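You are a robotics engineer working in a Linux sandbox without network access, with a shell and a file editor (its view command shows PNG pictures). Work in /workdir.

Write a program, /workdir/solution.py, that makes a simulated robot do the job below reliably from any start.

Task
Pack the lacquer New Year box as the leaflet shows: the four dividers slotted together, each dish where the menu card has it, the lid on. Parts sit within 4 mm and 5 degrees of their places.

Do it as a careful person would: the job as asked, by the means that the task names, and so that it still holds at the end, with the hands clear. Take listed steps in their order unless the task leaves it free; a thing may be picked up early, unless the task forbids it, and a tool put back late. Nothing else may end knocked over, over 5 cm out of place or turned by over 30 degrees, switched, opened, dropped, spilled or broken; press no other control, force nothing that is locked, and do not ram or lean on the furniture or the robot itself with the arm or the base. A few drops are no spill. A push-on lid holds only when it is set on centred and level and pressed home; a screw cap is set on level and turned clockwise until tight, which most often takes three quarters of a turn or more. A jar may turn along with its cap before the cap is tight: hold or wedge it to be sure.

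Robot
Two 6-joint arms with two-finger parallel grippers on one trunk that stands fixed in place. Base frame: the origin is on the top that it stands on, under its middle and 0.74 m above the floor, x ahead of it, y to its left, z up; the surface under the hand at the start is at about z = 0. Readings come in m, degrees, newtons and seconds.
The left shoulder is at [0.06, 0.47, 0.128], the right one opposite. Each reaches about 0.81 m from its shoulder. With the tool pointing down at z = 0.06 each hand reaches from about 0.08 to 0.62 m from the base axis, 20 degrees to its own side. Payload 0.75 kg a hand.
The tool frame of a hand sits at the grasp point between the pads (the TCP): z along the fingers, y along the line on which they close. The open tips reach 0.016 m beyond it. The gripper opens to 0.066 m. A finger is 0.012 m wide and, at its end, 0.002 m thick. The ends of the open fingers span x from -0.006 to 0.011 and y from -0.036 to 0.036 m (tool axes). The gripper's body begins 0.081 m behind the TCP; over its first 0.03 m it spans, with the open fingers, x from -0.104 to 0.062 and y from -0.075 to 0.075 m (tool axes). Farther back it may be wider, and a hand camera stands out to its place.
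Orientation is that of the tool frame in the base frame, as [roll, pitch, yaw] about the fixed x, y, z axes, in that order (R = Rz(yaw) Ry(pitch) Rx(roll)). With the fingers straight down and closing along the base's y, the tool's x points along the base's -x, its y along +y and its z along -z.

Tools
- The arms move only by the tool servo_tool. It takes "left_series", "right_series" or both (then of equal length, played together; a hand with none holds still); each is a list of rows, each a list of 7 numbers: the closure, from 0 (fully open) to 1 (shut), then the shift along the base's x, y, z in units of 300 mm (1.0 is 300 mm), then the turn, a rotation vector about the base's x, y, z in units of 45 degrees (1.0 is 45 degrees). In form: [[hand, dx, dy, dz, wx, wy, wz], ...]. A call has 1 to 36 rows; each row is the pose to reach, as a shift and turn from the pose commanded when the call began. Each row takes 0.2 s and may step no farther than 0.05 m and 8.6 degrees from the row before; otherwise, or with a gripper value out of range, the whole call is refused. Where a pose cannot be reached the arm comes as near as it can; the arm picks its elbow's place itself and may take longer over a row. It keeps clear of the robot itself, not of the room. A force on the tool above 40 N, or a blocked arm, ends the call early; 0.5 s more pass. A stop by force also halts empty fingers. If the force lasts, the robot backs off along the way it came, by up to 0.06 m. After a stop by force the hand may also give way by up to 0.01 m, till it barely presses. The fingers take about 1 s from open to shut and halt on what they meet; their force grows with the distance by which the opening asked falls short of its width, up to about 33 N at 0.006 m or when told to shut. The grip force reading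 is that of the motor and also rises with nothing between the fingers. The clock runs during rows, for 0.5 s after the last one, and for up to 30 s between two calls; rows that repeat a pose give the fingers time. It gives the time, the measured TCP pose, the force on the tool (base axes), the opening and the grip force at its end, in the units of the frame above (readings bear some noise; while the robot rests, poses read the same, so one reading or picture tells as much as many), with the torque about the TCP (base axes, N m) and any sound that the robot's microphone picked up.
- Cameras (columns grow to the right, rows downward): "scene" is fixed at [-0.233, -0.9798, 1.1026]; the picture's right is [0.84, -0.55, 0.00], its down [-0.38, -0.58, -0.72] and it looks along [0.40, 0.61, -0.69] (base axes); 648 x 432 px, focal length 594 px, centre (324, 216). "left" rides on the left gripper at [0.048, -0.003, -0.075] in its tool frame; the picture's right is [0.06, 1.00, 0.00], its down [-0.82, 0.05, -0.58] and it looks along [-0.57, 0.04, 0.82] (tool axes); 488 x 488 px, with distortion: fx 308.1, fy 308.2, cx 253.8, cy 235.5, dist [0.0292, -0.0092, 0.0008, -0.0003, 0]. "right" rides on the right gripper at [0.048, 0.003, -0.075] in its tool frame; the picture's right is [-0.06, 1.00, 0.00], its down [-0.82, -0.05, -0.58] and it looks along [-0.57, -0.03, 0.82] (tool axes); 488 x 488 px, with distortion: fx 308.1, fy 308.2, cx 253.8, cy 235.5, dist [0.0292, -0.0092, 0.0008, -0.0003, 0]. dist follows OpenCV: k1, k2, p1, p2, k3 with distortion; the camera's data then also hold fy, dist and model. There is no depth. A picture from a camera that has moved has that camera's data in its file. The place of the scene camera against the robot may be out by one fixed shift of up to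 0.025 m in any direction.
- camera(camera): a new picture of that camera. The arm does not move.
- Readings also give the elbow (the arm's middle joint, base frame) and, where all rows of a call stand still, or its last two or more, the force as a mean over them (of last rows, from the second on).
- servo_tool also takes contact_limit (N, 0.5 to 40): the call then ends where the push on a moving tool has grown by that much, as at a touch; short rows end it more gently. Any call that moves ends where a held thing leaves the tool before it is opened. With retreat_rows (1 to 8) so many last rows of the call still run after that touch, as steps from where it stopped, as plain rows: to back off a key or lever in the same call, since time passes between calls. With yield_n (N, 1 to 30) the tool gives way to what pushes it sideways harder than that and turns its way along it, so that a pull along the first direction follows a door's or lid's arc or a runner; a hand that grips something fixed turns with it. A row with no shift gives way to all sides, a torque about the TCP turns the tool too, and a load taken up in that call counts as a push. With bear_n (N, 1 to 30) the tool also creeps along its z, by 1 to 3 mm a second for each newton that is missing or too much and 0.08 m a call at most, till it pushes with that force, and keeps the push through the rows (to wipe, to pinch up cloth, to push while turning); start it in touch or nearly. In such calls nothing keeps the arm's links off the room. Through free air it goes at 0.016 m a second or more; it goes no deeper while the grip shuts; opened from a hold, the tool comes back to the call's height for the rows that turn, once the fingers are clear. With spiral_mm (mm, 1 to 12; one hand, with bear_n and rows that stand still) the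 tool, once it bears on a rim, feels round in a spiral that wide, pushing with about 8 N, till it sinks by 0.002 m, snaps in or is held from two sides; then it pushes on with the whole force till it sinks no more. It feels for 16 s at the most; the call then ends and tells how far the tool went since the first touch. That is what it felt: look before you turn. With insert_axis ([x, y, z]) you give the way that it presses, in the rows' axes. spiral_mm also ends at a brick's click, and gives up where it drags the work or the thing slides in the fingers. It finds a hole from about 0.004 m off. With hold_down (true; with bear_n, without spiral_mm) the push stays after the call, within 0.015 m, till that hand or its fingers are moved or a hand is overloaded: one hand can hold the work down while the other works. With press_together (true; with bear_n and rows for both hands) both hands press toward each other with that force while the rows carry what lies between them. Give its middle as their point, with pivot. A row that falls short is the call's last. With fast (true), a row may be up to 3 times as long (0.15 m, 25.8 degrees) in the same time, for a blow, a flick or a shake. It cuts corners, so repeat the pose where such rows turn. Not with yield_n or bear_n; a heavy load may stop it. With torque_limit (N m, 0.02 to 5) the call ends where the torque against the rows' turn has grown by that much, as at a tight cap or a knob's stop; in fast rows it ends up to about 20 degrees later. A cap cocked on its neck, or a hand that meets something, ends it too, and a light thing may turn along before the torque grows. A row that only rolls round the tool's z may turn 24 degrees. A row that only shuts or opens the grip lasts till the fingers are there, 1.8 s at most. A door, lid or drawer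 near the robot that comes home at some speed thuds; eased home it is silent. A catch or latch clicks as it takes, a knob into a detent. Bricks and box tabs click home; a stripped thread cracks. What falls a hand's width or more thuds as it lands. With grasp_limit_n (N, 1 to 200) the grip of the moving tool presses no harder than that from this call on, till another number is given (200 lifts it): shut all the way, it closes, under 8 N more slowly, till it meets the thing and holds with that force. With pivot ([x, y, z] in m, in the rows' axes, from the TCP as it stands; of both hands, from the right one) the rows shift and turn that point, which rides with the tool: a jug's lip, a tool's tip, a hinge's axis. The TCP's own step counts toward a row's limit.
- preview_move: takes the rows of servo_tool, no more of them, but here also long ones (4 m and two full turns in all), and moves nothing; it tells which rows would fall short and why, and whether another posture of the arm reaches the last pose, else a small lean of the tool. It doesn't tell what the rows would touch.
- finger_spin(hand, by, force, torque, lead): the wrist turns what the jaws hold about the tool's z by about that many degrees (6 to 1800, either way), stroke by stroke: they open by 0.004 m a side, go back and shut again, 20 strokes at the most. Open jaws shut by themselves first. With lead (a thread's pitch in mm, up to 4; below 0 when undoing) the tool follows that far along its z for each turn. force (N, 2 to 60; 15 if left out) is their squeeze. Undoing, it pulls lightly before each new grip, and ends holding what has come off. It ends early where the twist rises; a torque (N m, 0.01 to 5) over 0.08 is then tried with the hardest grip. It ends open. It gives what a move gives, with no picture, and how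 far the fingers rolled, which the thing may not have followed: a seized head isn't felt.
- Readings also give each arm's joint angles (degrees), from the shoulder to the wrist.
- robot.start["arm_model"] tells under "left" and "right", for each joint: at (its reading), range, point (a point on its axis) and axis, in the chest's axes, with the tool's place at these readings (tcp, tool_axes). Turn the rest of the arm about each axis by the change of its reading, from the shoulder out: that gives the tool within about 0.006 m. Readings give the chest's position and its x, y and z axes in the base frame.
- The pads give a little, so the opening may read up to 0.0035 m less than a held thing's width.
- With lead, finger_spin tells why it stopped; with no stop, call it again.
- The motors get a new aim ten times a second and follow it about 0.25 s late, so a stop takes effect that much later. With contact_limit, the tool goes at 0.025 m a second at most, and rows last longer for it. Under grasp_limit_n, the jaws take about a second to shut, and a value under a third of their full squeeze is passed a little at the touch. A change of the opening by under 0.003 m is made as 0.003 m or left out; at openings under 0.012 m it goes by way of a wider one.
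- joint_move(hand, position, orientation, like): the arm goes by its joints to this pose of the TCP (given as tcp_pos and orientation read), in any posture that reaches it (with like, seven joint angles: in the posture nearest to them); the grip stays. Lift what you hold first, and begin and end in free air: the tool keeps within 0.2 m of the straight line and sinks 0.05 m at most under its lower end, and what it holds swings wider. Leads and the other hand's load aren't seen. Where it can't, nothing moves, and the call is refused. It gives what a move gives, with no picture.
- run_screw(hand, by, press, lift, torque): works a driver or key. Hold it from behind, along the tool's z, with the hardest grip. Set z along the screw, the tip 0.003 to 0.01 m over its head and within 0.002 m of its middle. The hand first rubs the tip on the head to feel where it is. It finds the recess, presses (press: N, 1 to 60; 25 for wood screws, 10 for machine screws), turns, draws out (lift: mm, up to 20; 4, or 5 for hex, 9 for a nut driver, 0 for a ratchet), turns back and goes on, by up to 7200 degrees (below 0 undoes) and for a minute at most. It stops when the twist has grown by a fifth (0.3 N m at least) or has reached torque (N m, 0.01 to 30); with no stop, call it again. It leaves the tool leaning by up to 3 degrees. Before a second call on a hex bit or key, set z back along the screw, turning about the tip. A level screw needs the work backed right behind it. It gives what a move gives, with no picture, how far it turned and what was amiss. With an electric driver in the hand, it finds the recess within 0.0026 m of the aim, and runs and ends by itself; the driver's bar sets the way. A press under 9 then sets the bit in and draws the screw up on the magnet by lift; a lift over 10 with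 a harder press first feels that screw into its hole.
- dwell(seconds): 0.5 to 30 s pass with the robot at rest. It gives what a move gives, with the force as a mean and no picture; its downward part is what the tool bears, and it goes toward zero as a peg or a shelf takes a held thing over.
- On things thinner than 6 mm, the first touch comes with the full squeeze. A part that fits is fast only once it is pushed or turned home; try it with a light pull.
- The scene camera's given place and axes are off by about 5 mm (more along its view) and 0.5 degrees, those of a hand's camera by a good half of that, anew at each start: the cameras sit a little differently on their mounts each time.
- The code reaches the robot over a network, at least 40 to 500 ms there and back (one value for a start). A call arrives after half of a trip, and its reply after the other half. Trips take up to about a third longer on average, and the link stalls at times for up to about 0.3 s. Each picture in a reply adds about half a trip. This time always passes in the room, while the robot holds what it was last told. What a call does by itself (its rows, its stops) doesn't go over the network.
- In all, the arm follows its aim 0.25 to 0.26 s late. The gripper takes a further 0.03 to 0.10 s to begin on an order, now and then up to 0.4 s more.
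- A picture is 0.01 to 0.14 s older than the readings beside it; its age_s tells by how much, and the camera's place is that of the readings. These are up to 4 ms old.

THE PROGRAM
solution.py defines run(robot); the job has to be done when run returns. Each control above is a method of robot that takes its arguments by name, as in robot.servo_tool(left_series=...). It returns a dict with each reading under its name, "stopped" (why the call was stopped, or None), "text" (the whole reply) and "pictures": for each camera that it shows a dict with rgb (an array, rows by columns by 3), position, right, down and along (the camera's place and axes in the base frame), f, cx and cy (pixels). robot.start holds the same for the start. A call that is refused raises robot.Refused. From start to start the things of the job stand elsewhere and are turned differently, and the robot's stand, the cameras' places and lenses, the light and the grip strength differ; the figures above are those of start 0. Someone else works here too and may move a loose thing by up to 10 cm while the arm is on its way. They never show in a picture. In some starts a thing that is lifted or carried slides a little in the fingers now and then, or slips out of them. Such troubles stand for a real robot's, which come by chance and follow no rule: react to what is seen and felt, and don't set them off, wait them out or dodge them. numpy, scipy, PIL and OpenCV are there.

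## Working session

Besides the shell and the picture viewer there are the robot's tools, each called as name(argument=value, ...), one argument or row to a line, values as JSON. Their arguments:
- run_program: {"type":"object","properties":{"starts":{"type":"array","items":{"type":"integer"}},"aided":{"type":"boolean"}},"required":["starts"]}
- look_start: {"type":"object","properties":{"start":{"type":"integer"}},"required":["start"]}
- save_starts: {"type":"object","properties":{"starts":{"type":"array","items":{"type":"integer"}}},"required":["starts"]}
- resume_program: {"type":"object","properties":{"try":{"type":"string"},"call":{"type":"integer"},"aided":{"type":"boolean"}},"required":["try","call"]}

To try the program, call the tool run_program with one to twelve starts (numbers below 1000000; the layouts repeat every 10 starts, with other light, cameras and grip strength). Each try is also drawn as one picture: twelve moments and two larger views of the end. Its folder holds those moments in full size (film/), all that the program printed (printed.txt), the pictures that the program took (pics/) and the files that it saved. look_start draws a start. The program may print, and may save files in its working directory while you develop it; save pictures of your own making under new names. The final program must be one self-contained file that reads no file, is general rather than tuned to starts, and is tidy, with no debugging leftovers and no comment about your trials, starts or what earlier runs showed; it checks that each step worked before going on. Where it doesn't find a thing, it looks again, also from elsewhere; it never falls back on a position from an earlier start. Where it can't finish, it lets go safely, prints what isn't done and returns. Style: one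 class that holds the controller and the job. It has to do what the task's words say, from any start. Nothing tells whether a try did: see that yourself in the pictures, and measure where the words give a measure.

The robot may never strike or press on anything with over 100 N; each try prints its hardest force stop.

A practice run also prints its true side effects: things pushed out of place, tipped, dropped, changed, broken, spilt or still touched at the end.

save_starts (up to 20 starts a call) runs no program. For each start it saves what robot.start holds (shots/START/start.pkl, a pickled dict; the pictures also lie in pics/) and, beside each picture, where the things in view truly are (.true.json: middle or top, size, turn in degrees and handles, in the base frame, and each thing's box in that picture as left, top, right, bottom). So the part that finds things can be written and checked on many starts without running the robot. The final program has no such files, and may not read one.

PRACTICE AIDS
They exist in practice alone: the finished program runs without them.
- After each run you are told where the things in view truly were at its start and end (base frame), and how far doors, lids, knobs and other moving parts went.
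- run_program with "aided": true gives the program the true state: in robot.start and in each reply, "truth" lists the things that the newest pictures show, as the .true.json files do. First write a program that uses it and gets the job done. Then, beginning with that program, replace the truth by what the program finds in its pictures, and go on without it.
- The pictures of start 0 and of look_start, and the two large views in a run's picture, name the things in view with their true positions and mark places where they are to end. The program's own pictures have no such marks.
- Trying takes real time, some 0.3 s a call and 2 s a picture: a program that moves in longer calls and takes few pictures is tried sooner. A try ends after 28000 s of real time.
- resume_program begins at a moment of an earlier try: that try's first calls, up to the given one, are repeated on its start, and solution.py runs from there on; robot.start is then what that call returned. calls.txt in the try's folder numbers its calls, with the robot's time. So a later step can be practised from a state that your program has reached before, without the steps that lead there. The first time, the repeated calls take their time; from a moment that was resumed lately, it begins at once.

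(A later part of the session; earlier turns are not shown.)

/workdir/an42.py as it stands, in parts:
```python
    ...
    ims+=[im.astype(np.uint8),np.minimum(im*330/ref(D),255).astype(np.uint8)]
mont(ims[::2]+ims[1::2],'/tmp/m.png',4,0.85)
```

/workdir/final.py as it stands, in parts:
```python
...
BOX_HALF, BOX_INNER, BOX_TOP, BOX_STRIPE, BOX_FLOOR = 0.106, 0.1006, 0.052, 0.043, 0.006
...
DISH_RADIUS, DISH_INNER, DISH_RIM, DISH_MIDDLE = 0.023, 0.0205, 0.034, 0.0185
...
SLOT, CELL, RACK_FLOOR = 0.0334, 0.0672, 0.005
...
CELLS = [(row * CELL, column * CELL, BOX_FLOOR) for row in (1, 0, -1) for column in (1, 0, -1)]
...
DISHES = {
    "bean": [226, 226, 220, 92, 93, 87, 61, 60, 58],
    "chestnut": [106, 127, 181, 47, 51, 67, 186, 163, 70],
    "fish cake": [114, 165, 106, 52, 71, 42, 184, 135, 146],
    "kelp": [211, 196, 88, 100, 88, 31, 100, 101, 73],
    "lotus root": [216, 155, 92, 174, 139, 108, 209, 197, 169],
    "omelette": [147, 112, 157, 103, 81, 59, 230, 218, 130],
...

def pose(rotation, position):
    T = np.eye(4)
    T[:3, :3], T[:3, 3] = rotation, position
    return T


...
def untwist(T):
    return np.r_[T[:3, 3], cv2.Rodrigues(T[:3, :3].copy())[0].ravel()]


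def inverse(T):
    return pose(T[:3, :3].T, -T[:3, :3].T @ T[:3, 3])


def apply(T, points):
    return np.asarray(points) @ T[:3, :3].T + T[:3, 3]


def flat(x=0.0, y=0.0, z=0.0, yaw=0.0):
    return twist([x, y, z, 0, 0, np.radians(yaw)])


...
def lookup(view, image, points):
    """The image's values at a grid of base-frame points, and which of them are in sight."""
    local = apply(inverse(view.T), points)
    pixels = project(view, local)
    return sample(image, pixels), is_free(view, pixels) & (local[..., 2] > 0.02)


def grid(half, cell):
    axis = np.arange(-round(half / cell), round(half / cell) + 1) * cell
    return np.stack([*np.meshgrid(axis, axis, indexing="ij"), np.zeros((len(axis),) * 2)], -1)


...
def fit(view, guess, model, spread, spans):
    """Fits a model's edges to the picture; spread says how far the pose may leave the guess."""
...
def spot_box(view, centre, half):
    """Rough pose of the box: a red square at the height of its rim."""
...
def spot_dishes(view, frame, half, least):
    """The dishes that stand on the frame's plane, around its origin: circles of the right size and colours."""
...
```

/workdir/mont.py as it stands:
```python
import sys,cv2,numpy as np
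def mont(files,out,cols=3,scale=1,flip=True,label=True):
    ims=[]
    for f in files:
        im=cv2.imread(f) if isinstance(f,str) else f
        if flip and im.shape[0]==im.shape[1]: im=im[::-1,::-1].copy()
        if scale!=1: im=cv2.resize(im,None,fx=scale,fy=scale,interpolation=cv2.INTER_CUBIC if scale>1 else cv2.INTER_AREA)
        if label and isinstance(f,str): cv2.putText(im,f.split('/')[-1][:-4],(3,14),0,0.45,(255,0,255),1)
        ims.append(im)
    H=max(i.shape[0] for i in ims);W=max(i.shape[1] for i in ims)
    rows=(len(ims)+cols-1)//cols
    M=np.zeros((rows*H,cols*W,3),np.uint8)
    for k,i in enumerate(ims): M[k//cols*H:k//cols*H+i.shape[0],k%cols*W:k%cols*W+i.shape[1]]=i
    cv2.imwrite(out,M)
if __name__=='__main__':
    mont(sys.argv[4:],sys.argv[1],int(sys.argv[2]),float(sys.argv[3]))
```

```bash
cd /workdir; cat > chk43.py <<'P'
import numpy as np
from final import flat,inverse,apply,CELL,SLOT
names='kelp lotus roe fish prawn omelette bean chestnut pea'.split()
cells=[(r*CELL,c*CELL) for r in(1,0,-1) for c in(1,0,-1)]
N=None
R={ # box, dividers, dishes in menu order, lid (mm, deg)
100:((390,-140,-83),[(424,-135,-83),(386,-106,-172),(357,-144,-83),(395,-173,-173)],[N,(457,-129),(468,-199),(382,-72),(391,-139),(400,-207),(313,-81),(324,-147),(332,-216)],(391,-140,-83)),
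101:((357,-151,-108),[(390,-162,72),(368,-119,162),(325,-141,-108),(347,-184,162)],[(443,-107),(422,-171),(403,-237),(378,-86),(359,-151),(337,-216),(312,-66),(292,-131),(274,-196)],(356,-152,-108)),
102:((388,-134,-77),[(421,-126,-77),(381,-101,-167),(355,-141,-77),(396,-167,-167)],[(440,-53),(454,-118),(470,-185),(375,-67),(389,-134),(404,-201),(307,-83),(323,-149),(337,-215)],(388,-134,-77)),
103:((333,-162,-79),[(367,-154,101),(327,-128,-169),(300,-168,-79),(340,-194,-169)],[(386,-82),(399,-150),(412,-215),(320,-96),(333,-162),(347,-227),(252,-109),N,(280,-243)],(333,-162,-79)),
104:((321,-132,-93),[(355,-133,87),(323,-97,177),(287,-129,-93),(320,-165,177)],[(393,-67),(388,-134),(385,-204),(326,-64),(320,-131),(318,-197),(257,-59),(254,-128),(251,-194)],(320,-132,-93)),
105:((344,-124,-84),[(378,-120,-84),(340,-90,-174),(310,-128,-84),(348,-157,-173)],[(405,-48),(411,-116),(420,-183),(337,-56),(344,-124),(353,-191),(269,-64),(277,-131),(285,-199)],(345,-123,-84)),
106:((324,-166,-81),[N,(319,-132,-171),(291,-171,-81),N],[N,N,N,(315,-98),N,N,(245,-110),(256,-175),N],(324,-166,-81)),
107:((312,-147,-75),[(345,-139,-75),(303,-115,-165),(279,-156,-75),(321,-180,-166)],[(360,-63),(377,-130),(395,-196),(294,-81),(312,-146),(330,-213),(229,-99),(246,-164),(263,-231)],(312,-147,-75)),
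108:((381,-262,-102),[(415,-269,78),(388,-229,168),(348,-254,-102),(374,-294,168)],[(463,-209),(448,-275),(434,-344),(396,-195),(382,-261),(367,-327),(328,-180),N,(301,-314)],(381,-262,-102)),
109:((392,-147,-103),[(425,-155,77),(399,-114,167),(359,-139,-103),(385,-180,167)],[(473,-97),(455,-160),(443,-229),(407,-82),(394,-147),(377,-214),(341,-65),(325,-132),(311,-198)],(392,-147,-103))}
for s,(b,dv,ds,l) in R.items():
    M=inverse(flat(b[0]/1e3,b[1]/1e3,0,b[2]+90)); e=lambda p,c:np.nan if p is None else np.linalg.norm(apply(M,[p[0]/1e3,p[1]/1e3,0])[:2]-c)*1e3
    d=[e(p,c) for p,c in zip(ds,cells)]; v=[e(p,c) for p,c in zip(dv,[(SLOT,0),(0,SLOT),(-SLOT,0),(0,-SLOT)])]
    print(s,'dishes',np.round(d,1),'dividers',np.round(v,1),'turn',max(abs((p[2]-b[2]+45)%90-45) for p in dv if p),'lid %.1f'%e(l,(0,0)),l[2]-b[2])
P
python3 chk43.py; cat runs/043_*/printed.txt | head; for d in runs/043_*; do echo $d $(awk '{print $4}' $d/calls.txt | sort | uniq -c | tr '\n' ' ') $(grep -vc "s servo_tool$\|s camera$\|s preview_move$" $d/calls.txt); done; ls runs/043_start106/pics/*.png | tail -8
```

```text
100 dishes [nan 2.8 3.1 1.3 1.4 1.8 2.2 1.4 1.2] dividers [1.3 0.9 0.2 0.9] turn 1 lid 1.0 0
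101 dishes [1.6 1.3 3.1 1.1 2.  1.3 1.9 1.3 2.5] dividers [1.4 0.7 0.4 1.3] turn 0 lid 1.4 0
102 dishes [1.7 1.  1.5 2.6 1.  1.8 0.8 0.5 0.8] dividers [0.7 0.7 0.7 0.7] turn 0 lid 0.0 0
103 dishes [1.2 0.8 0.3 0.2 0.  1.5 2.2 nan 2.2] dividers [2.  1.3 0.4 1. ] turn 0 lid 0.0 0
104 dishes [2.  1.5 1.4 1.7 1.4 2.2 2.4 0.5 1.7] dividers [1.  1.7 1.4 0.8] turn 0 lid 1.0 0
105 dishes [2.5 1.  2.3 1.2 0.  2.  1.2 0.2 1.4] dividers [0.9 0.9 0.9 0.6] turn 1 lid 1.4 0
106 dishes [nan nan nan 2.2 nan nan 2.1 2.2 nan] dividers [nan 1.  0.2 nan] turn 0 lid 0.0 0
107 dishes [1.8 0.4 1.6 1.2 1.  1.2 0.8 1.2 2.3] dividers [1.  0.4 0.8 0.8] turn 1 lid 0.0 0
108 dishes [2.6 1.6 2.6 1.6 1.4 0.7 2.6 nan 0.4] dividers [1.3 0.3 1.1 0.7] turn 0 lid 0.0 0
109 dishes [0.5 3.3 1.5 0.5 2.  1.5 1.5 1.5 0.8] dividers [0.7 0.7 0.7 0.7] turn 0 lid 0.0 0
runs/043_start100 132 camera 127 preview_move 661 servo_tool 0
runs/043_start101 136 camera 113 preview_move 775 servo_tool 0
runs/043_start102 125 camera 119 preview_move 673 servo_tool 0
runs/043_start103 138 camera 141 preview_move 753 servo_tool 0
runs/043_start104 131 camera 130 preview_move 705 servo_tool 0
runs/043_start105 158 camera 128 preview_move 740 servo_tool 0
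runs/043_start106 130 camera 133 preview_move 634 servo_tool 0
runs/043_start107 142 camera 105 preview_move 731 servo_tool 0
runs/043_start108 146 camera 177 preview_move 787 servo_tool 0
runs/043_start109 129 camera 127 preview_move 719 servo_tool 0
runs/043_start106/pics/914_right.png
runs/043_start106/pics/918_right.png
runs/043_start106/pics/920_right.png
runs/043_start106/pics/922_right.png
runs/043_start106/pics/924_right.png
runs/043_start106/pics/926_right.png
runs/043_start106/pics/929_right.png
runs/043_start106/pics/957_right.png
```

```bash
cd /workdir; cat runs/043_start106/pics/922_right.json | head -c 600; echo; cat > chk43b.py <<'P'
import sys,glob,json,cv2,numpy as np
from final import *
from mont import mont
np.set_printoptions(precision=1,suppress=True,linewidth=200)
def view(f):
    j=json.load(open(f[:-3]+'json')); arm=Record(); rgb=cv2.GaussianBlur(cv2.imread(f)[:,:,::-1].astype(np.float32),(0,0),.6); r,g,b=rgb.transpose(2,0,1)
    T=pose(np.column_stack([j['right'],j['down'],j['along']]),j['position']); U,_,V=np.linalg.svd(T[:3,:3]); T[:3,:3]=U@V
    return Record(rgb=rgb,red=r-(g+b)/2,redness=(r-np.maximum(g,b))/(r+25),yellow=np.minimum(r,g)-b,focal=np.array([j['f'],j['fy']]),centre=np.array([j['cx'],j['cy']]),lens=j['dist'],q=0,T=T,free=np.ones(r.shape,np.uint8))
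names=['kelp','lotus root','roe','fish cake','prawn','omelette','bean','chestnut','pea']; ims=[]
for s in sys.argv[1:]:
    fs=sorted(glob.glob('runs/%s/pics/*_right.png'%s),key=lambda f:int(f.split('/')[-1].split('_')[0])); best={}; pic=None
    for f in fs[-8:-3]:
        v=view(f); sc,g=spot_box(v,(.35,-.2),.5); b=fit(v,g,box_edges,[.02]*3+[.08]*3,(30,18,10,6,3,2,2))
        if b.count<80: continue
        n=0
        for name,c in zip(names,CELLS):
            k=list(DISHES).index(name); d=[x for x in spot_dishes(v,b.pose@flat(*c),.015,.55) if x.kinds[k]<x.kinds.min()+1]
            if d: best[name]=np.linalg.norm(untwist(inverse(b.pose@flat(*c))@d[0].pose)[:2])*1e3; n+=1
        if n>=5: pic=(v,b.pose)
    print(s,np.array([best.get(n,np.nan) for n in names]))
    v,B=pic; im=np.ascontiguousarray(np.clip(lookup(v,v.rgb,apply(B,grid(.12,.0006)+[0,0,BOX_FLOOR+DISH_RIM]))[0],0,255).astype(np.uint8)[::-1,::-1,::-1])
    for c in CELLS: cv2.circle(im,(round(200-c[1]/.0006),round(200-c[0]/.0006)),round(.027/.0006),(255,255,0),1,cv2.LINE_AA)
    ims.append(cv2.putText(im,s[-3:],(4,18),0,.6,(255,0,255),2))
mont(ims,'/tmp/m.png',4,1,flip=False)
P
python3 chk43b.py 043_start100 043_start103 043_start106 043_start108
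cat > chk43c.py <<'P'
# how often the table was surveyed again (a dish was moved, or slipped), and the pictures just before
import sys,glob,json,numpy as np
for D in sorted(glob.glob('runs/%s_*'%sys.argv[1])):
    fs=sorted(glob.glob(D+'/pics/*.json'),key=lambda f:int(f.split('/')[-1].split('_')[0]))[3:]; P=[np.array(json.load(open(f))['position']) for f in fs]
    L=[k for k,f in enumerate(fs) if 'left' in f]; p=P[L[3]]
    print(D[-3:],[fs[k].split('/')[-1][:-5] for k in L[4:] if np.linalg.norm(P[k]-p)<.025])
P
python3 chk43c.py 043
```

```text
{"position": [0.3283, -0.2024, 0.2773], "right": [-0.996, -0.0877, -0.0148], "down": [-0.0871, 0.9287, 0.3604], "along": [-0.0179, 0.3602, -0.9326], "f": 308.1, "cx": 253.8, "cy": 235.5, "fy": 308.2, "dist": [0.0292, -0.0092, 0.0008, -0.0003, 0], "model": "radial", "age_s": 0.049}
043_start100 [1.2 1.4 1.3 0.6 0.4 1.5 1.2 0.9 0.7]
043_start103 [0.6 1.8 1.1 0.9 0.6 0.8 5.  1.  2.2]
043_start106 [1.9 0.6 2.  1.4 1.7 0.3 1.7 1.7 1.5]
043_start108 [2.  1.  2.  1.  1.4 0.8 1.9 1.4 0.5]
100 []
101 []
102 []
103 []
104 []
105 ['721_left']
106 ['801_left']
107 ['385_left']
108 ['335_left']
109 []
```

View /tmp/m.png

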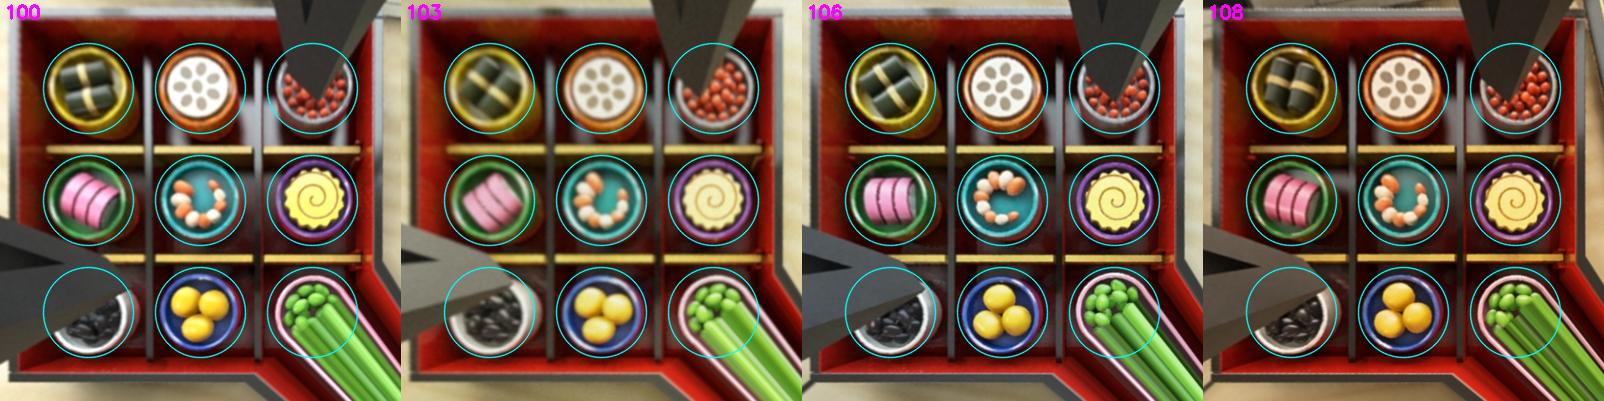

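```bash
cd /workdir && cmp solution.py final_v2.py && echo same && wc -l solution.py && for n in 105 106 107 108; do echo "== $n"; ls runs/043_start$n; cat runs/043_start$n/printed.txt | head -30; wc -l runs/043_start$n/calls.txt; done; cat mont.py
```

```text
same
1534 solution.py
== 105
calls.txt
film
film.png
pics
printed.txt
solution.py
1026 runs/043_start105/calls.txt
== 106
calls.txt
film
film.png
pics
printed.txt
solution.py
897 runs/043_start106/calls.txt
== 107
calls.txt
film
film.png
pics
printed.txt
solution.py
978 runs/043_start107/calls.txt
== 108
calls.txt
film
film.png
pics
printed.txt
solution.py
1110 runs/043_start108/calls.txt
import sys,cv2,numpy as np
def mont(files,out,cols=3,scale=1,flip=True,label=True):
    ims=[]
    for f in files:
        im=cv2.imread(f) if isinstance(f,str) else f
        if flip and im.shape[0]==im.shape[1]: im=im[::-1,::-1].copy()
        if scale!=1: im=cv2.resize(im,None,fx=scale,fy=scale,interpolation=cv2.INTER_CUBIC if scale>1 else cv2.INTER_AREA)
        if label and isinstance(f,str): cv2.putText(im,f.split('/')[-1][:-4],(3,14),0,0.45,(255,0,255),1)
        ims.append(im)
    H=max(i.shape[0] for i in ims);W=max(i.shape[1] for i in ims)
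    rows=(len(ims)+cols-1)//cols
    M=np.zeros((rows*H,cols*W,3),np.uint8)
    for k,i in enumerate(ims): M[k//cols*H:k//cols*H+i.shape[0],k%cols*W:k%cols*W+i.shape[1]]=i
    cv2.imwrite(out,M)
if __name__=='__main__':
    mont(sys.argv[4:],sys.argv[1],int(sys.argv[2]),float(sys.argv[3]))
```

```bash
cd /workdir && for p in "105 721" "106 801" "107 385" "108 335"; do set -- $p; echo "== $1"; ls runs/043_start$1/pics | grep png | awk -F_ -v c=$2 '($1+0)>=c-40 && ($1+0)<=c+12' | tr '\n' ' '; echo; done; head -5 runs/043_start105/calls.txt
```

```text
== 105
690_left.png 704_right.png 709_right.png 712_right.png 721_left.png 723_left.png 725_left.png 727_left.png 730_left.png 732_left.png 
== 106
767_left.png 785_right.png 789_right.png 791_right.png 801_left.png 803_left.png 805_left.png 807_left.png 809_left.png 
== 107
346_right.png 348_right.png 368_right.png 372_right.png 380_left.png 385_left.png 387_left.png 389_left.png 391_left.png 393_left.png 396_left.png 
== 108
295_left.png 297_left.png 300_left.png 325_right.png 328_right.png 335_left.png 337_left.png 339_left.png 341_left.png 344_left.png 346_left.png 
1 2.7 s servo_tool
2 4.1 s servo_tool
3 4.3 s camera
4 10.1 s servo_tool
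5 10.4 s camera
```

```bash
cd /workdir && grep -n "def " solution.py | sed -n 1,140p; sed -n 700,735p runs/043_start105/calls.txt
```

```text
102:def pose(rotation, position):
108:def twist(x):
112:def untwist(T):
116:def inverse(T):
120:def apply(T, points):
124:def flat(x=0.0, y=0.0, z=0.0, yaw=0.0):
128:def heading(T):
132:def wrap(angle):
136:def level(T, z=0.0):
140:def facing(axis, position=(0, 0, 0)):
148:def directions(count):
155:def extent(T, points):
160:def hand_pose(position, yaw=0.0, pitch=0.0, roll=0.0):
166:def gap(A, B):
171:def apart(A, B):
175:def pinch(point, yaw, pitch, depth):
180:def dish_pinch(dish, yaw, lean):
184:def dish_holds(dish):
194:def knob_pinch(lid):
198:def along(divider):
203:def hand_outline(width):
211:def make_arm(start, name):
232:def outward(arm, place):
237:def arm_errors(arm, x):
243:def chain(arm, q):
256:def jacobian(T, axes, points):
260:def tool_pose(arm, q=None):
264:def posture(arm, goal, seed):
278:def reach(arm, goal, margin=3.0):
290:def route(arm, goal, end, shares):
305:def lag_matrix(arm, q):
316:def make_view(picture, arm):
333:def project(view, points):
343:def sample(image, pixels):
348:def is_free(view, pixels):
355:def lookup(view, image, points):
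362:def grid(half, cell):
367:def block(centre, half, heights, cell):
371:def edge_field(image, least):
378:def best_match(score, places, cell, half, template, yaws, border):
391:def edge(points, tangents, image, kind, least, sigma):
396:def segment(a, b, count):
402:def square(half, z, cut=0.004):
408:def trace(view, line, T, span):
436:def fit(view, guess, model, spread, spans):
466:def box_edges(view, eye, span):
478:def lid_edges(view, eye, span):
482:def spot_box(view, centre, half):
487:    def template(x, y):
495:def spot_lid(view, centre, half, z=0.0):
515:def spot_dishes(view, frame, half, least):
536:def bearing(view, T):
545:def dish_kinds(view, T):
563:def dish_sketch(axis, distance):
574:def glaze(image, name):
584:def match_dish(views, name, box, places, axes):
613:def read_menu(view, y):
620:        def mean(values, low, high):
641:def divider_edges(colour):
645:    def model(view, eye, span):
653:def divider_outline(view, eye, span):
661:def lengthwise(view, T, colour, span):
670:    def mean(centre, width):
684:def spot_dividers(view, near, half, yaws, slots, squares):
692:    def template(x, y):
703:    def __init__(self, robot):
714:    def work(self):
730:    def attempt(self, step, *what):
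741:    def let_go(self, arm):
754:    def read(self, reply):
766:    def send(self, arm, commands, **options):
793:    def move(self, arm, goal, step=0.04, free=True):
811:    def learn(self, arm, sides, start):
824:    def settle(self, arm, goal, within, step=0.04):
833:    def approach(self, arm, goal, top, bottom, within, radius=0.0):
843:    def lower(self, arm, goal, top, bottom):
852:    def press_home(self, arm, goal, top, bottom):
861:    def is_clear(self, arm, goal):
872:    def fingers(self, arm, width, force=200):
876:    def hold(self, arm, T, span, force=200):
885:    def release(self, arm):
896:    def above(self, arm, T, height):
905:    def travel(self, arm, goal, height=0.12):
916:    def look(self, arm):
919:    def look_from(self, arm, goal):
925:    def viewpoint(self, arm, target, yaw, pitch, roll, distance):
937:    def find_square(self, view, thing, near=None):
947:    def calibrate(self, arm, sightings):
954:        def things(x):
958:        def misfit(x):
978:    def inspect(self, arm, target, angles):
983:    def park(self, arm):
988:    def make_way(self, arm):
991:    def survey_right(self):
1012:    def survey_menu(self):
1021:    def track(self, view, thing, least=30):
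1030:    def locate(self, thing):
1045:    def find_rack(self, slots):
1055:    def find_divider(self, slots):
1070:    def divider_grip(self, divider):
1084:    def take_divider(self, slots):
1103:    def set_divider(self, seat):
1107:        def goal(seat, height=0.0, askew=0.0):
1127:    def is_seated(self, seat, colour):
1139:    def reseat(self, seat):
1151:    def pack_divider(self, number):
1165:    def survey_dishes(self):
1196:    def other_dishes(self, name):
1200:    def room(self, goal, width, without):
1214:    def dish_grip(self, arm, name, place, lean, width):
1226:    def dish_plan(self, arm, name, source, target, leans):
1238:    def free_spots(self, name):
1253:    def see_dish(self, view, name, near, half, least):
1260:    def follow_dish(self, arm, name, within):
1270:    def take_dish(self, arm, name, grip):
1272:        def goal(back):
1284:    def set_dish(self, arm, name, grip, target):
1301:    def plan_dish(self, name, cell):
1317:    def in_cell(self, name, place, cell, slack=0.0):
1321:    def pack_dish(self, number):
1345:    def check_dishes(self):
1365:    def nearest_arm(self, place):
1368:    def look_round(self, place, distance):
1376:    def vacant(self, points, name):
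1382:    def likely_places(self, name):
1398:    def examine(self, name, near):
1413:    def find_dish(self, name):
1428:    def tipped_grip(self, arm, name, dish):
1446:    def upright_goal(self, arm, name, held):
1448:        def tilt(lean):
1461:    def stand_up(self, name, dish):
1491:    def lid_on_box(self):
1502:    def put_lid(self):
1533:def run(robot):
700 1062.1 s servo_tool
701 1062.3 s camera
702 1067.7 s servo_tool
703 1067.9 s camera
704 1072.2 s servo_tool
705 1072.5 s camera
706 1078.5 s servo_tool
707 1078.8 s camera
708 1095.6 s preview_move
709 1096.0 s preview_move
710 1096.2 s preview_move
711 1096.5 s preview_move
712 1101.9 s servo_tool
713 1103.3 s servo_tool
714 1104.5 s servo_tool
715 1105.8 s servo_tool
716 1107.0 s servo_tool
717 1108.1 s servo_tool
718 1110.2 s servo_tool
719 1111.3 s servo_tool
720 1113.5 s servo_tool
721 1115.1 s servo_tool
722 1116.7 s servo_tool
723 1121.8 s servo_tool
724 1125.6 s servo_tool
725 1127.6 s servo_tool
726 1129.4 s servo_tool
727 1131.2 s servo_tool
728 1132.8 s servo_tool
729 1134.2 s servo_tool
730 1135.8 s servo_tool
731 1136.9 s servo_tool
732 1138.3 s servo_tool
733 1139.8 s servo_tool
734 1141.2 s servo_tool
735 1142.8 s servo_tool
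```

```bash
cd /workdir && R=runs/043_start && python3 mont.py /tmp/m.png 4 0.8 ${R}105/pics/{704_right,709_right,712_right,721_left}.png ${R}106/pics/{785_right,789_right,791_right,801_left}.png ${R}107/pics/{368_right,372_right,380_left,385_left}.png ${R}108/pics/{300_left,325_right,328_right,335_left}.png
```

```text
(no output)
```

View /tmp/m.png

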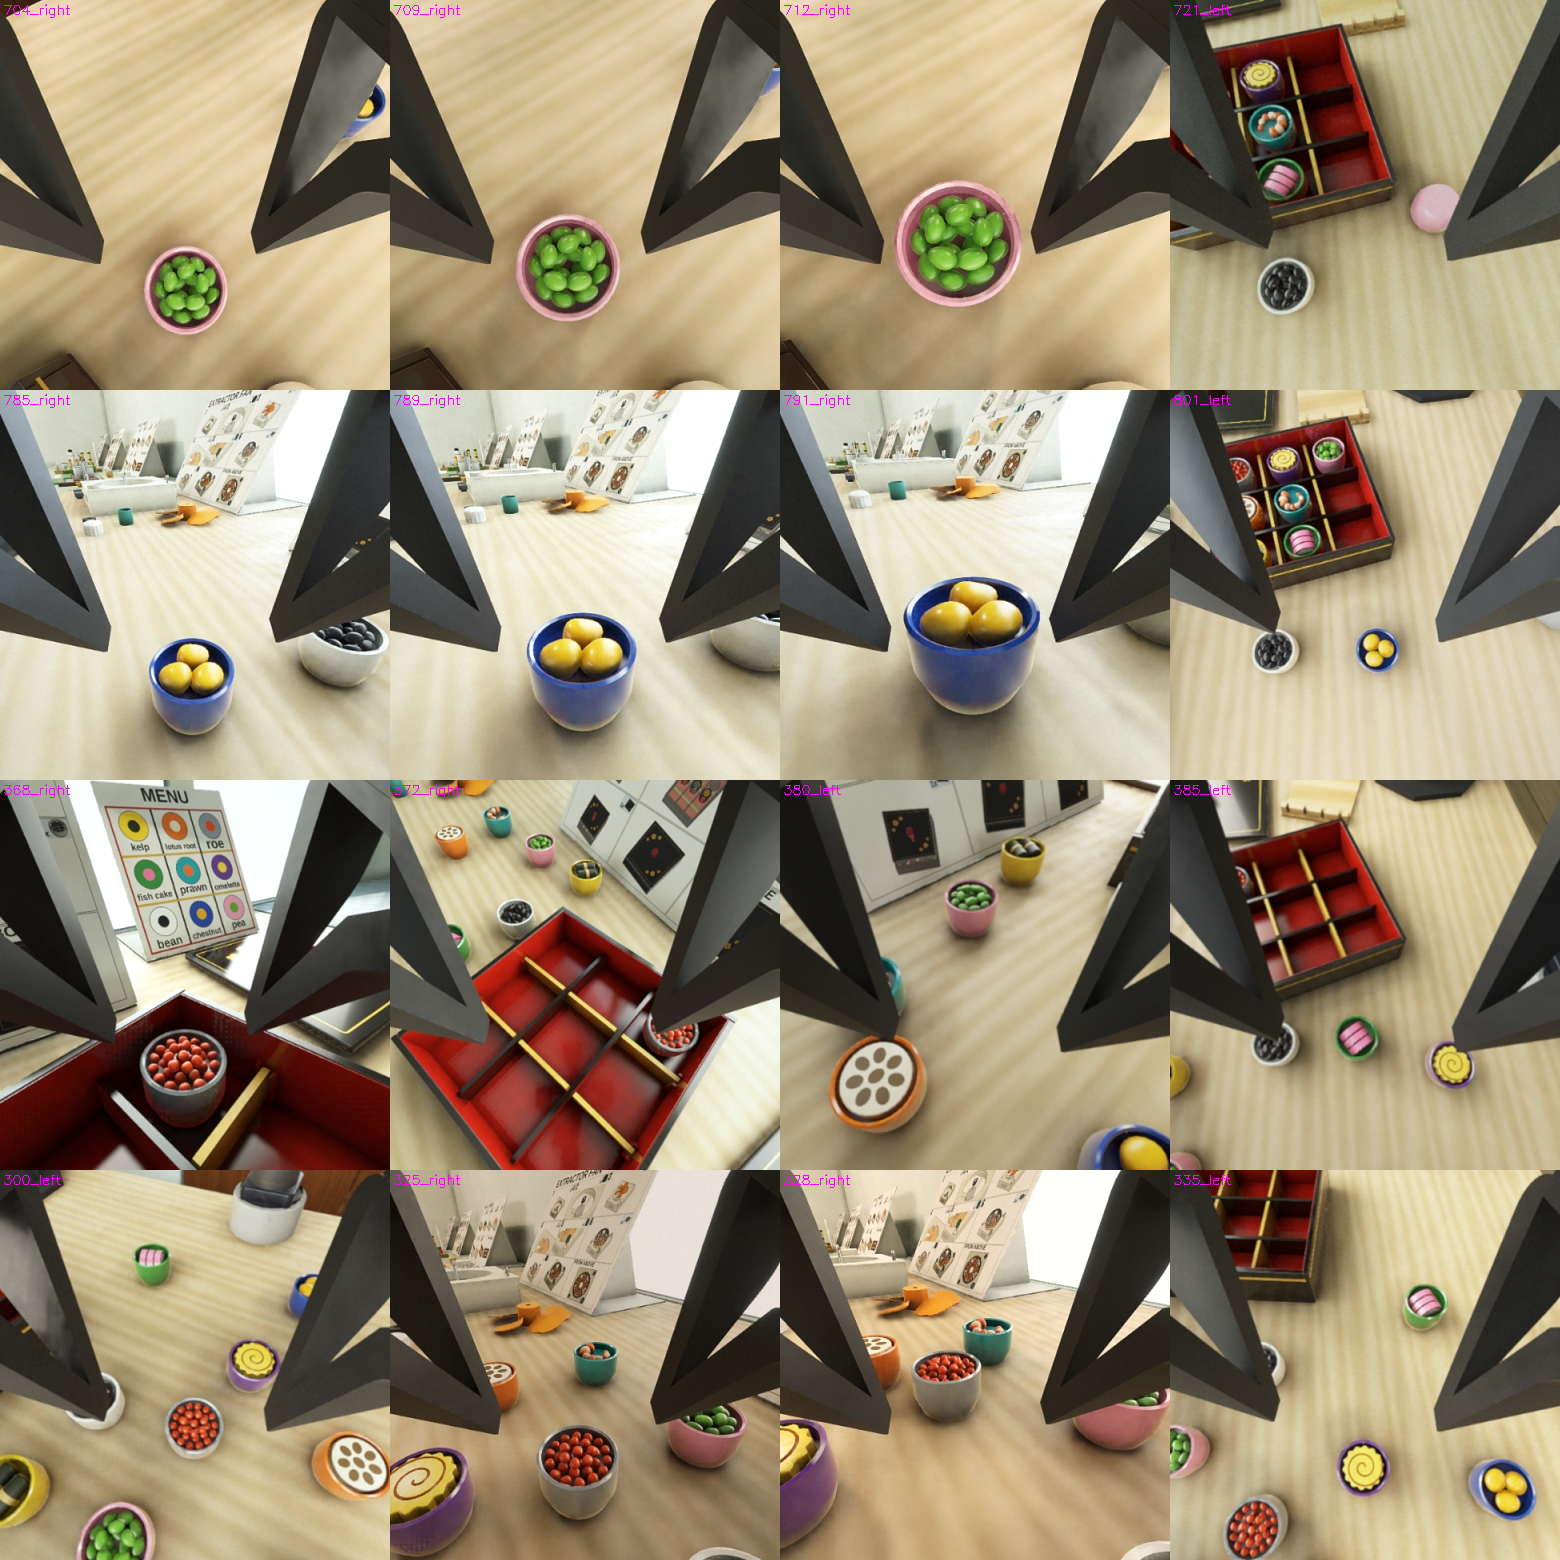

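```bash
cd /workdir && ls runs/043_start105/pics | grep png | awk -F_ '($1+0)>=712' | tr '\n' ' '; echo; sed -n 1160,1490p solution.py
```

```text
1011_right.png 1015_right.png 1021_right.png 1023_right.png 1028_right.png 1046_right.png 1051_right.png 1053_right.png 1055_right.png 1057_right.png 1059_right.png 1062_right.png 1089_right.png 712_right.png 721_left.png 723_left.png 725_left.png 727_left.png 730_left.png 732_left.png 734_left.png 736_left.png 738_left.png 740_left.png 742_left.png 744_left.png 746_left.png 748_left.png 750_left.png 753_left.png 758_right.png 760_right.png 762_right.png 764_right.png 796_left.png 799_left.png 801_left.png 804_left.png 832_left.png 834_left.png 836_left.png 838_left.png 852_right.png 857_right.png 859_right.png 879_right.png 883_right.png 890_left.png 893_left.png 895_left.png 914_left.png 931_right.png 933_right.png 936_right.png 955_right.png 959_right.png 985_right.png 989_right.png 992_right.png 
        if not self.is_seated(self.box @ seat, next(iter(slots.values()))):
            raise Trouble("a divider is not down in its guides")

    # ------------------------------------------------------------ the dishes

    def survey_dishes(self):
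        """Finds the dishes on the table with the left hand's camera; the first time, it calibrates that arm."""
        arm, sightings, first = self.left, [], not self.left.calibrated
        self.make_way(arm)
        for angles in ((-70, 0, 0, 0.3), (-100, 10, 10, 0.28), (-35, 0, -10, 0.28)) if first else ():
            view = self.inspect(arm, self.box[:2, 3], angles)
            found = view and self.find_square(view, "box", self.box)
            if found:
                sightings.append(("box", found))
                self.calibrate(arm, sightings)
        arm.calibrated = True
        wanted, places, looks = [name for name in DISHES if name not in self.packed], {}, {}
        for count, (target, angles) in enumerate(TABLE_VIEWS):
            view = self.inspect(arm, target, angles)
            for found in spot_dishes(view, flat(0.35, 0.08), 0.33, 0.5) if view else ():
                if extent(self.box, found.pose[:3, 3]) > BOX_HALF:
                    key = next((key for key, T in places.items() if apart(T, found.pose) < 0.025), str(len(places)))
                    places[key] = level(found.pose)
                    looks.setdefault(key, []).append(found.kinds)
                    sightings.append((key, bearing(view, found.pose)))
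            if first and places:
                things = self.calibrate(arm, sightings)[0]
                places = {key: things[key] for key in places}
            if count >= 4 * first and places:
                unlike = np.array([np.median(kinds, 0) for kinds in looks.values()])
                unlike = unlike[:, [list(DISHES).index(name) for name in wanted]]
                self.dishes = {wanted[kind]: list(places.values())[place] for place, kind
                               in zip(*linear_sum_assignment(np.minimum(unlike, 6))) if unlike[place, kind] < 4.5}
                if len(self.dishes) == len(wanted):
                    return

    def other_dishes(self, name):
        places = {**self.dishes, **{other: self.box @ cell for other, cell in self.packed.items()}}
        return [T for other, T in places.items() if other != name]

    def room(self, goal, width, without):
        """The least distance from the hand at goal to the table, the box, the leaflet and the other dishes."""
        points = apply(goal, hand_outline(width))
        size, z = extent(self.box, points), points[:, 2]
        across = abs(abs(apply(inverse(self.box), points)[:, :2]) - SLOT).min(1) - DIVIDER[0] / 2
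        gaps = [(np.maximum(BOX_INNER - size, size - BOX_HALF), z - BOX_TOP), (size - BOX_HALF, z - BOX_FLOOR),
                (np.maximum(across, size - BOX_INNER), z - BOX_FLOOR - DIVIDER[2])]
        for T in self.other_dishes(without):
            beside = np.linalg.norm(points[:, :2] - T[:2, 3], axis=1) - DISH_RADIUS
            gaps.append((beside, z - T[2, 3] - DISH_RIM - 0.004))
        leaflet = max(0.5, goal[0, 3] + 0.05) + 0.5 * z - points[:, 0]
        table = z - 0.1 * np.linalg.norm(points - goal[:3, 3], axis=1)
        return min(leaflet.min(), table.min(), np.max(gaps, axis=1).min())

    def dish_grip(self, arm, name, place, lean, width):
        """The grip with that lean on a dish at place that has the most room, and that room; or None."""
        grips = []
        for yaw in heading(self.box) + np.arange(0, 360, 15):
            grip = dish_pinch(place, yaw, lean)
            room = self.room(grip, width, name)
            grips.append((min(room, 0.008) - 1e-5 * abs(wrap(yaw - outward(arm, place[:2, 3]))), room, grip))
        for _, room, grip in sorted(grips, key=lambda grip: -grip[0]):
            if room > 0 and reach(arm, flat(z=0.04) @ grip) is not None and self.is_clear(arm, grip):
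                return Record(room=room, yaw=heading(grip), lean=lean, width=width)
        return None

    def dish_plan(self, arm, name, source, target, leans):
        """Grips with one lean, so that the dish stays level, for taking it at source and setting it at target."""
        best = None
        for lean in leans:
            take = self.dish_grip(arm, name, source, lean, 0.055 if source[2, 3] > 0.003 else 0.062)
            put = take and self.dish_grip(arm, name, target, lean, 0.052)
            if put and (best is None or min(take.room, put.room) > best.room):
                best = Record(arm=arm, take=take, put=put, target=target, room=min(take.room, put.room))
                if best.room > 0.004:
                    break
        return best

    def free_spots(self, name):
        """Places on the table that both arms reach, the best first."""
        spots = []
        for x, y, _ in (grid(0.14, 0.01) + [0.3, 0, 0]).reshape(-1, 3):
            room = min([apart(flat(x, y), T) - 0.065 for other, T in self.dishes.items() if other != name]
                       + [extent(self.box, [x, y, 0]) - BOX_HALF - 0.045, 0.025])
            far = max(np.linalg.norm(arm.points[0, :2] - [x, y]) for arm in self.arms.values())
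            if room > 0 and far < 0.64:
                spots.append((min(room, 0.015) * 4 + room - max(far, 0.55) - 0.05 * abs(x - 0.25), x, y))
        chosen = []
        for _, x, y in sorted(spots, reverse=True):
            if all(apart(flat(x, y), T) > 0.04 for T in chosen):
                chosen.append(flat(x, y))
        return chosen[:4]

    def see_dish(self, view, name, near, half, least):
        """Pose of this dish in the view, within half of near and on the same level; or None."""
        kind = list(DISHES).index(name)
        dishes = [found for found in spot_dishes(view, near, half, least) if found.kinds[kind] < found.kinds.min() + 1]
        found = max(dishes, key=lambda found: found.score - 0.1 * found.kinds[kind], default=None)
        return found and level(found.pose, near[2, 3])

    def follow_dish(self, arm, name, within):
        """Measures a dish again from where the hand is; trouble if it is not within that distance of its last place."""
        before = self.missed = self.dishes.pop(name)
        place = self.see_dish(self.look(arm), name, before, 0.035, 0.4)
        if place is not None:
            self.dishes[name] = place
        if place is None or apart(place, before) > within:
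            raise Trouble("the %s dish is not where it was" % name)
        return place

    def take_dish(self, arm, name, grip):
        """Closes in on a dish, measuring it anew at each stage, and grips it; gives the place where it stood."""
        def goal(back):
            return dish_pinch(self.dishes[name], grip.yaw, grip.lean) @ flat(z=-back)

        self.travel(arm, self.above(arm, goal(0.06), goal(0.06)[2, 3]))
        self.fingers(arm, grip.width)
        self.follow_dish(arm, name, 0.012)
        self.settle(arm, goal(0.026), 0.0015)
        self.follow_dish(arm, name, 0.003)
        self.settle(arm, goal(0), 0.0012, 0.015)
        self.hold(arm, self.follow_dish(arm, name, 0.004), DISH_GRIP, DISH_SQUEEZE)
        return self.dishes.pop(name)

    def set_dish(self, arm, name, grip, target):
        """Carries the held dish to target, or just lifts it across if that is close by, and sets it down."""
        goal = hand_pose([0, 0, 0], grip.yaw, grip.lean)
        goal[:3, 3] = target[:3, 3] - (goal @ arm.held)[:3, 3]
        if apart(tool_pose(arm) @ arm.held, target) > 0.018:
            self.move(arm, self.above(arm, tool_pose(arm), 0.08), 0.02)
            self.travel(arm, self.above(arm, goal, goal[2, 3] + 0.06))
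            self.settle(arm, flat(z=0.035) @ goal, 0.002, 0.02)
            self.approach(arm, goal, 0.028, 0.014, 0.0012)
        else:
            self.move(arm, flat(z=0.012) @ tool_pose(arm), 0.01)
            self.approach(arm, goal, 0.016, 0.007, 0.0008)
        self.dishes[name] = target
        self.lower(arm, goal, min(tool_pose(arm)[2, 3] - goal[2, 3] - 0.004, 0.01), -0.003)
        self.release(arm)
        self.follow_dish(arm, name, 0.035)

    def plan_dish(self, name, cell):
        """The next move for a dish: to its cell or, if the right arm cannot do that, to a spot between the arms."""
        source = self.dishes[name]
        if np.linalg.norm(source[:2, 3] - self.right.points[0, :2]) < 0.63:
            self.make_way(self.right)
            plan = self.dish_plan(self.right, name, source, cell, (0, -15, 15, -25))
            if plan:
                return plan
        for arm in (self.left, self.right):
            self.make_way(arm)
            for spot in self.free_spots(name):
                plan = self.dish_plan(arm, name, source, spot, (0, -15, -25, -35))
                if plan:
                    return plan
        raise Trouble("there is no room to grip the %s dish" % name)

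    def in_cell(self, name, place, cell, slack=0.0):
        """Whether a dish is close enough to the middle of its cell; each try to centre it loosens that a little."""
        return apart(place, self.box @ cell) < min(0.002 + slack + 0.0004 * self.shifts[name], 0.0033)

    def pack_dish(self, number):
        """Brings the dish that the menu card has at this number into its cell."""
        name, cell = self.menu[number], flat(*CELLS[number])
        for _ in range(7):
            if name not in self.dishes:
                self.find_dish(name)
            source = self.dishes[name]
            if self.in_cell(name, source, cell):
                del self.dishes[name]
                self.packed[name] = cell
                return
            close = apart(source, self.box @ cell) < 0.015
            self.shifts[name] += close
            plan = self.plan_dish(name, self.box @ cell)
            place = self.take_dish(plan.arm, name, plan.take)
            if close and plan.target[2, 3] > 0:
                plan.put, plan.target = plan.take, flat(*(place - source)[:2, 3]) @ plan.target
            self.set_dish(plan.arm, name, plan.put, plan.target)
            if plan.target[2, 3] > 0:
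                place = self.see_dish(self.locate("box"), name, self.dishes[name], 0.01, 0.65)
                if place is not None:
                    self.dishes[name] = place
        raise Trouble("the %s dish is not in its cell" % name)

    def check_dishes(self):
        """Looks over the full box, and sets right any dish that has shifted."""
        for number in ORDER:
            if self.menu[number] not in self.packed:
                self.pack_dish(number)
        unseen, self.packed = self.packed, {}
        for yaw in (0, 90, 45, 135, -45):
            view = unseen and self.inspect(self.right, self.box[:2, 3], (heading(self.box) + yaw, 15, 0, 0.25))
            for name, cell in list(unseen.items()) if view and self.track(view, "box") else ():
                place = self.see_dish(view, name, self.box @ cell, 0.02, 0.6)
                if place is not None and self.in_cell(name, place, unseen.pop(name), 0.0007):
                    self.packed[name] = cell
                elif place is not None:
                    self.dishes[name] = place
        self.missed = self.box
        if len(self.packed) < len(CELLS):
            raise Trouble("a dish has shifted in its cell")

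    # ------------------------------------------------------------ a dish that has gone astray

    def nearest_arm(self, place):
        return min(self.arms.values(), key=lambda arm: np.linalg.norm(place[:2] - arm.points[0, :2]))

    def look_round(self, place, distance):
        """Pictures of a place from as many as four sides."""
        arm = self.nearest_arm(place)
        self.make_way(arm)
        ahead = outward(arm, place)
        views = (self.inspect(arm, place, (ahead + yaw, pitch, 0, distance)) for yaw, pitch in ROUND_VIEWS)
        return list(islice(filter(None, views), 4))

    def vacant(self, points, name):
        """Those of the points at which this dish could be, clear of the other dishes."""
        for T in self.other_dishes(name):
            points = points[np.linalg.norm(points - apply(T, [0, 0, DISH_MIDDLE]), axis=1) > 0.034]
        return points

    def likely_places(self, name):
        """Yields places where the middle of a dish may be, looking ever farther from where it went missing."""
        if name in self.dishes:
            yield apply(self.dishes.pop(name), [0, 0, DISH_MIDDLE])
        missed = self.missed[:2, 3]
        for place in [missed] + sorted(SEARCH_PLACES, key=lambda place: np.linalg.norm(place - missed)):
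            views, matches = self.look_round(place, 0.27), []
            for centre in block(place, 0.08, [0], 0.08):
                top = 0.075 if extent(self.box, centre) < BOX_HALF + 0.04 else 0.026
                middles = self.vacant(block(centre, 0.04, np.arange(0.019, top, 0.003), 0.0025), name)
                if len(middles):
                    matches.append(match_dish(views, name, self.box, middles, directions(70)))
            for match in sorted(matches, key=lambda match: -match.score)[:2]:
                if match.score > 0.4:
                    yield match.pose[:3, 3]

    def examine(self, name, near):
        """Looks at a dish from close by. If it stands properly its place is noted; else gives its pose, or None."""
        views = self.look_round(near, 0.2)
        floor = flat(*near[:2], BOX_FLOOR * (extent(self.box, near) < BOX_HALF))
        places = [T for T in (self.see_dish(view, name, floor, 0.02, 0.68) for view in views) if T is not None]
        if 2 * len(places) > len(views):
            self.dishes[name] = places[0]
            return None
        heights = np.arange(max(near[2] - 0.014, 0.016), near[2] + 0.014, 0.002)
        rough = match_dish(views, name, self.box, block(near, 0.014, heights, 0.002), directions(150)).pose
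        middles = block(rough[:2, 3], 0.003, rough[2, 3] + np.linspace(-0.003, 0.003, 13), 0.0005)
        axes = directions(2500)
        match = match_dish(views, name, self.box, middles, axes[axes @ rough[:3, 2] > 0.965])
        return match.pose if match.outline > 0.43 and match.score > 0.55 and len(self.vacant(middles, name)) else None

    def find_dish(self, name):
        """Searches for a dish until it stands where it can be taken; one that has tipped over is stood up."""
        self.survey_dishes()
        for _ in range(6):
            for near in self.likely_places(name):
                dish = self.examine(name, near)
                if name in self.dishes:
                    return
                if dish is not None:
                    self.stand_up(name, dish)
                    break
            else:
                raise Trouble("the %s dish was not found" % name)
        raise Trouble("the %s dish could not be stood up" % name)

    def tipped_grip(self, arm, name, dish):
        """A grip on a tipped dish: deep, with room, of a kind not yet tried, and apt to turn it far toward upright."""
        grips = []
        for middle, span, tilt in dish_holds(dish):
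            if middle[2, 2] < -0.62 and abs(middle[2, 1]) < 0.5:
                for depth, (slack, aside) in product((0.008, 0.002, -0.003), OPENINGS):
                    goal = middle @ flat(-0.004, aside, depth - TIP)
                    widths = np.arange(span + slack, span - 2 * abs(aside) - 0.012, -0.008)
                    room = min(0.004, *(self.room(goal, width, name) for width in widths))
                    cost = (tilt / 60 + 0.5 * middle[2, 2] + abs(middle[2, 1]) + 60 * abs(aside)
                            - 100 * depth - 330 * room - 20 * slack + 0.6 * self.holds[name, span])
                    if room > 0.0005:
                        grips.append(Record(cost=cost, goal=goal, span=span, width=span + slack))
        for grip in sorted(grips, key=lambda grip: grip.cost):
            if reach(arm, flat(z=0.04) @ grip.goal) is not None and self.is_clear(arm, grip.goal):
                return grip
        return None

    def upright_goal(self, arm, name, held):
        """Where to put a dish that is held like this, turned as far toward upright as the hand can lean."""
        def tilt(lean):
            return np.degrees(np.arccos((hand_pose([0, 0, 0], 0, lean) @ held)[2, 2]))

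        spots = self.free_spots(name)
        for lean in sorted(range(-55, 45, 5), key=lambda lean: max(tilt(lean), 15) + 0.2 * abs(lean)):
            for spot, yaw in product(spots, sorted(range(-150, 180, 30), key=abs)):
                goal = hand_pose(spot[:3, 3], outward(arm, spot[:2, 3]) + yaw, lean)
                goal[2, 3] = -apply(goal @ held, DISH_RINGS)[..., 2].min()
                if (self.room(goal, 0.056, name) > 0.003 and reach(arm, flat(z=0.06) @ goal) is not None
                        and self.is_clear(arm, goal)):
                    return goal
        raise Trouble("there is no room to stand the %s dish up" % name)

    def stand_up(self, name, dish):
        """Takes a tipped dish, turns it toward upright and puts it on a free spot of the table."""
        first = self.nearest_arm(dish[:3, 3])
        for arm in sorted(self.arms.values(), key=lambda arm: arm is not first):
            self.make_way(arm)
            grip = self.tipped_grip(arm, name, dish)
            if grip:
                break
        else:
            raise Trouble("there is no room to grip the tipped %s dish" % name)
        held = inverse(grip.goal) @ dish
        goal = self.upright_goal(arm, name, held)
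        up = np.array([0, 0, 1]) - grip.goal[2, 1] * grip.goal[:3, 1]
        self.missed = dish
        self.holds[name, grip.span] += 1
        self.travel(arm, self.above(arm, flat(*0.05 * up) @ grip.goal, grip.goal[2, 3] + 0.07))
        self.fingers(arm, grip.width)
        self.settle(arm, flat(*0.03 * up) @ grip.goal, 0.001)
        self.settle(arm, grip.goal, 0.0012, 0.01)
        self.hold(arm, pose(np.eye(3), dish[:3, 3]), grip.span, 2 * DISH_SQUEEZE)
        self.move(arm, flat(*0.03 * up) @ grip.goal, 0.015)
        self.travel(arm, self.above(arm, hand_pose(goal[:3, 3], heading(goal)), 0.12))
        self.move(arm, flat(z=0.06) @ goal)
        self.settle(arm, flat(z=0.018) @ goal, 0.003, 0.02)
        self.dishes[name] = self.missed = level(goal @ held)
        self.lower(arm, goal, 0.012, -0.004)
        self.release(arm)

    # ------------------------------------------------------------ the lid
```

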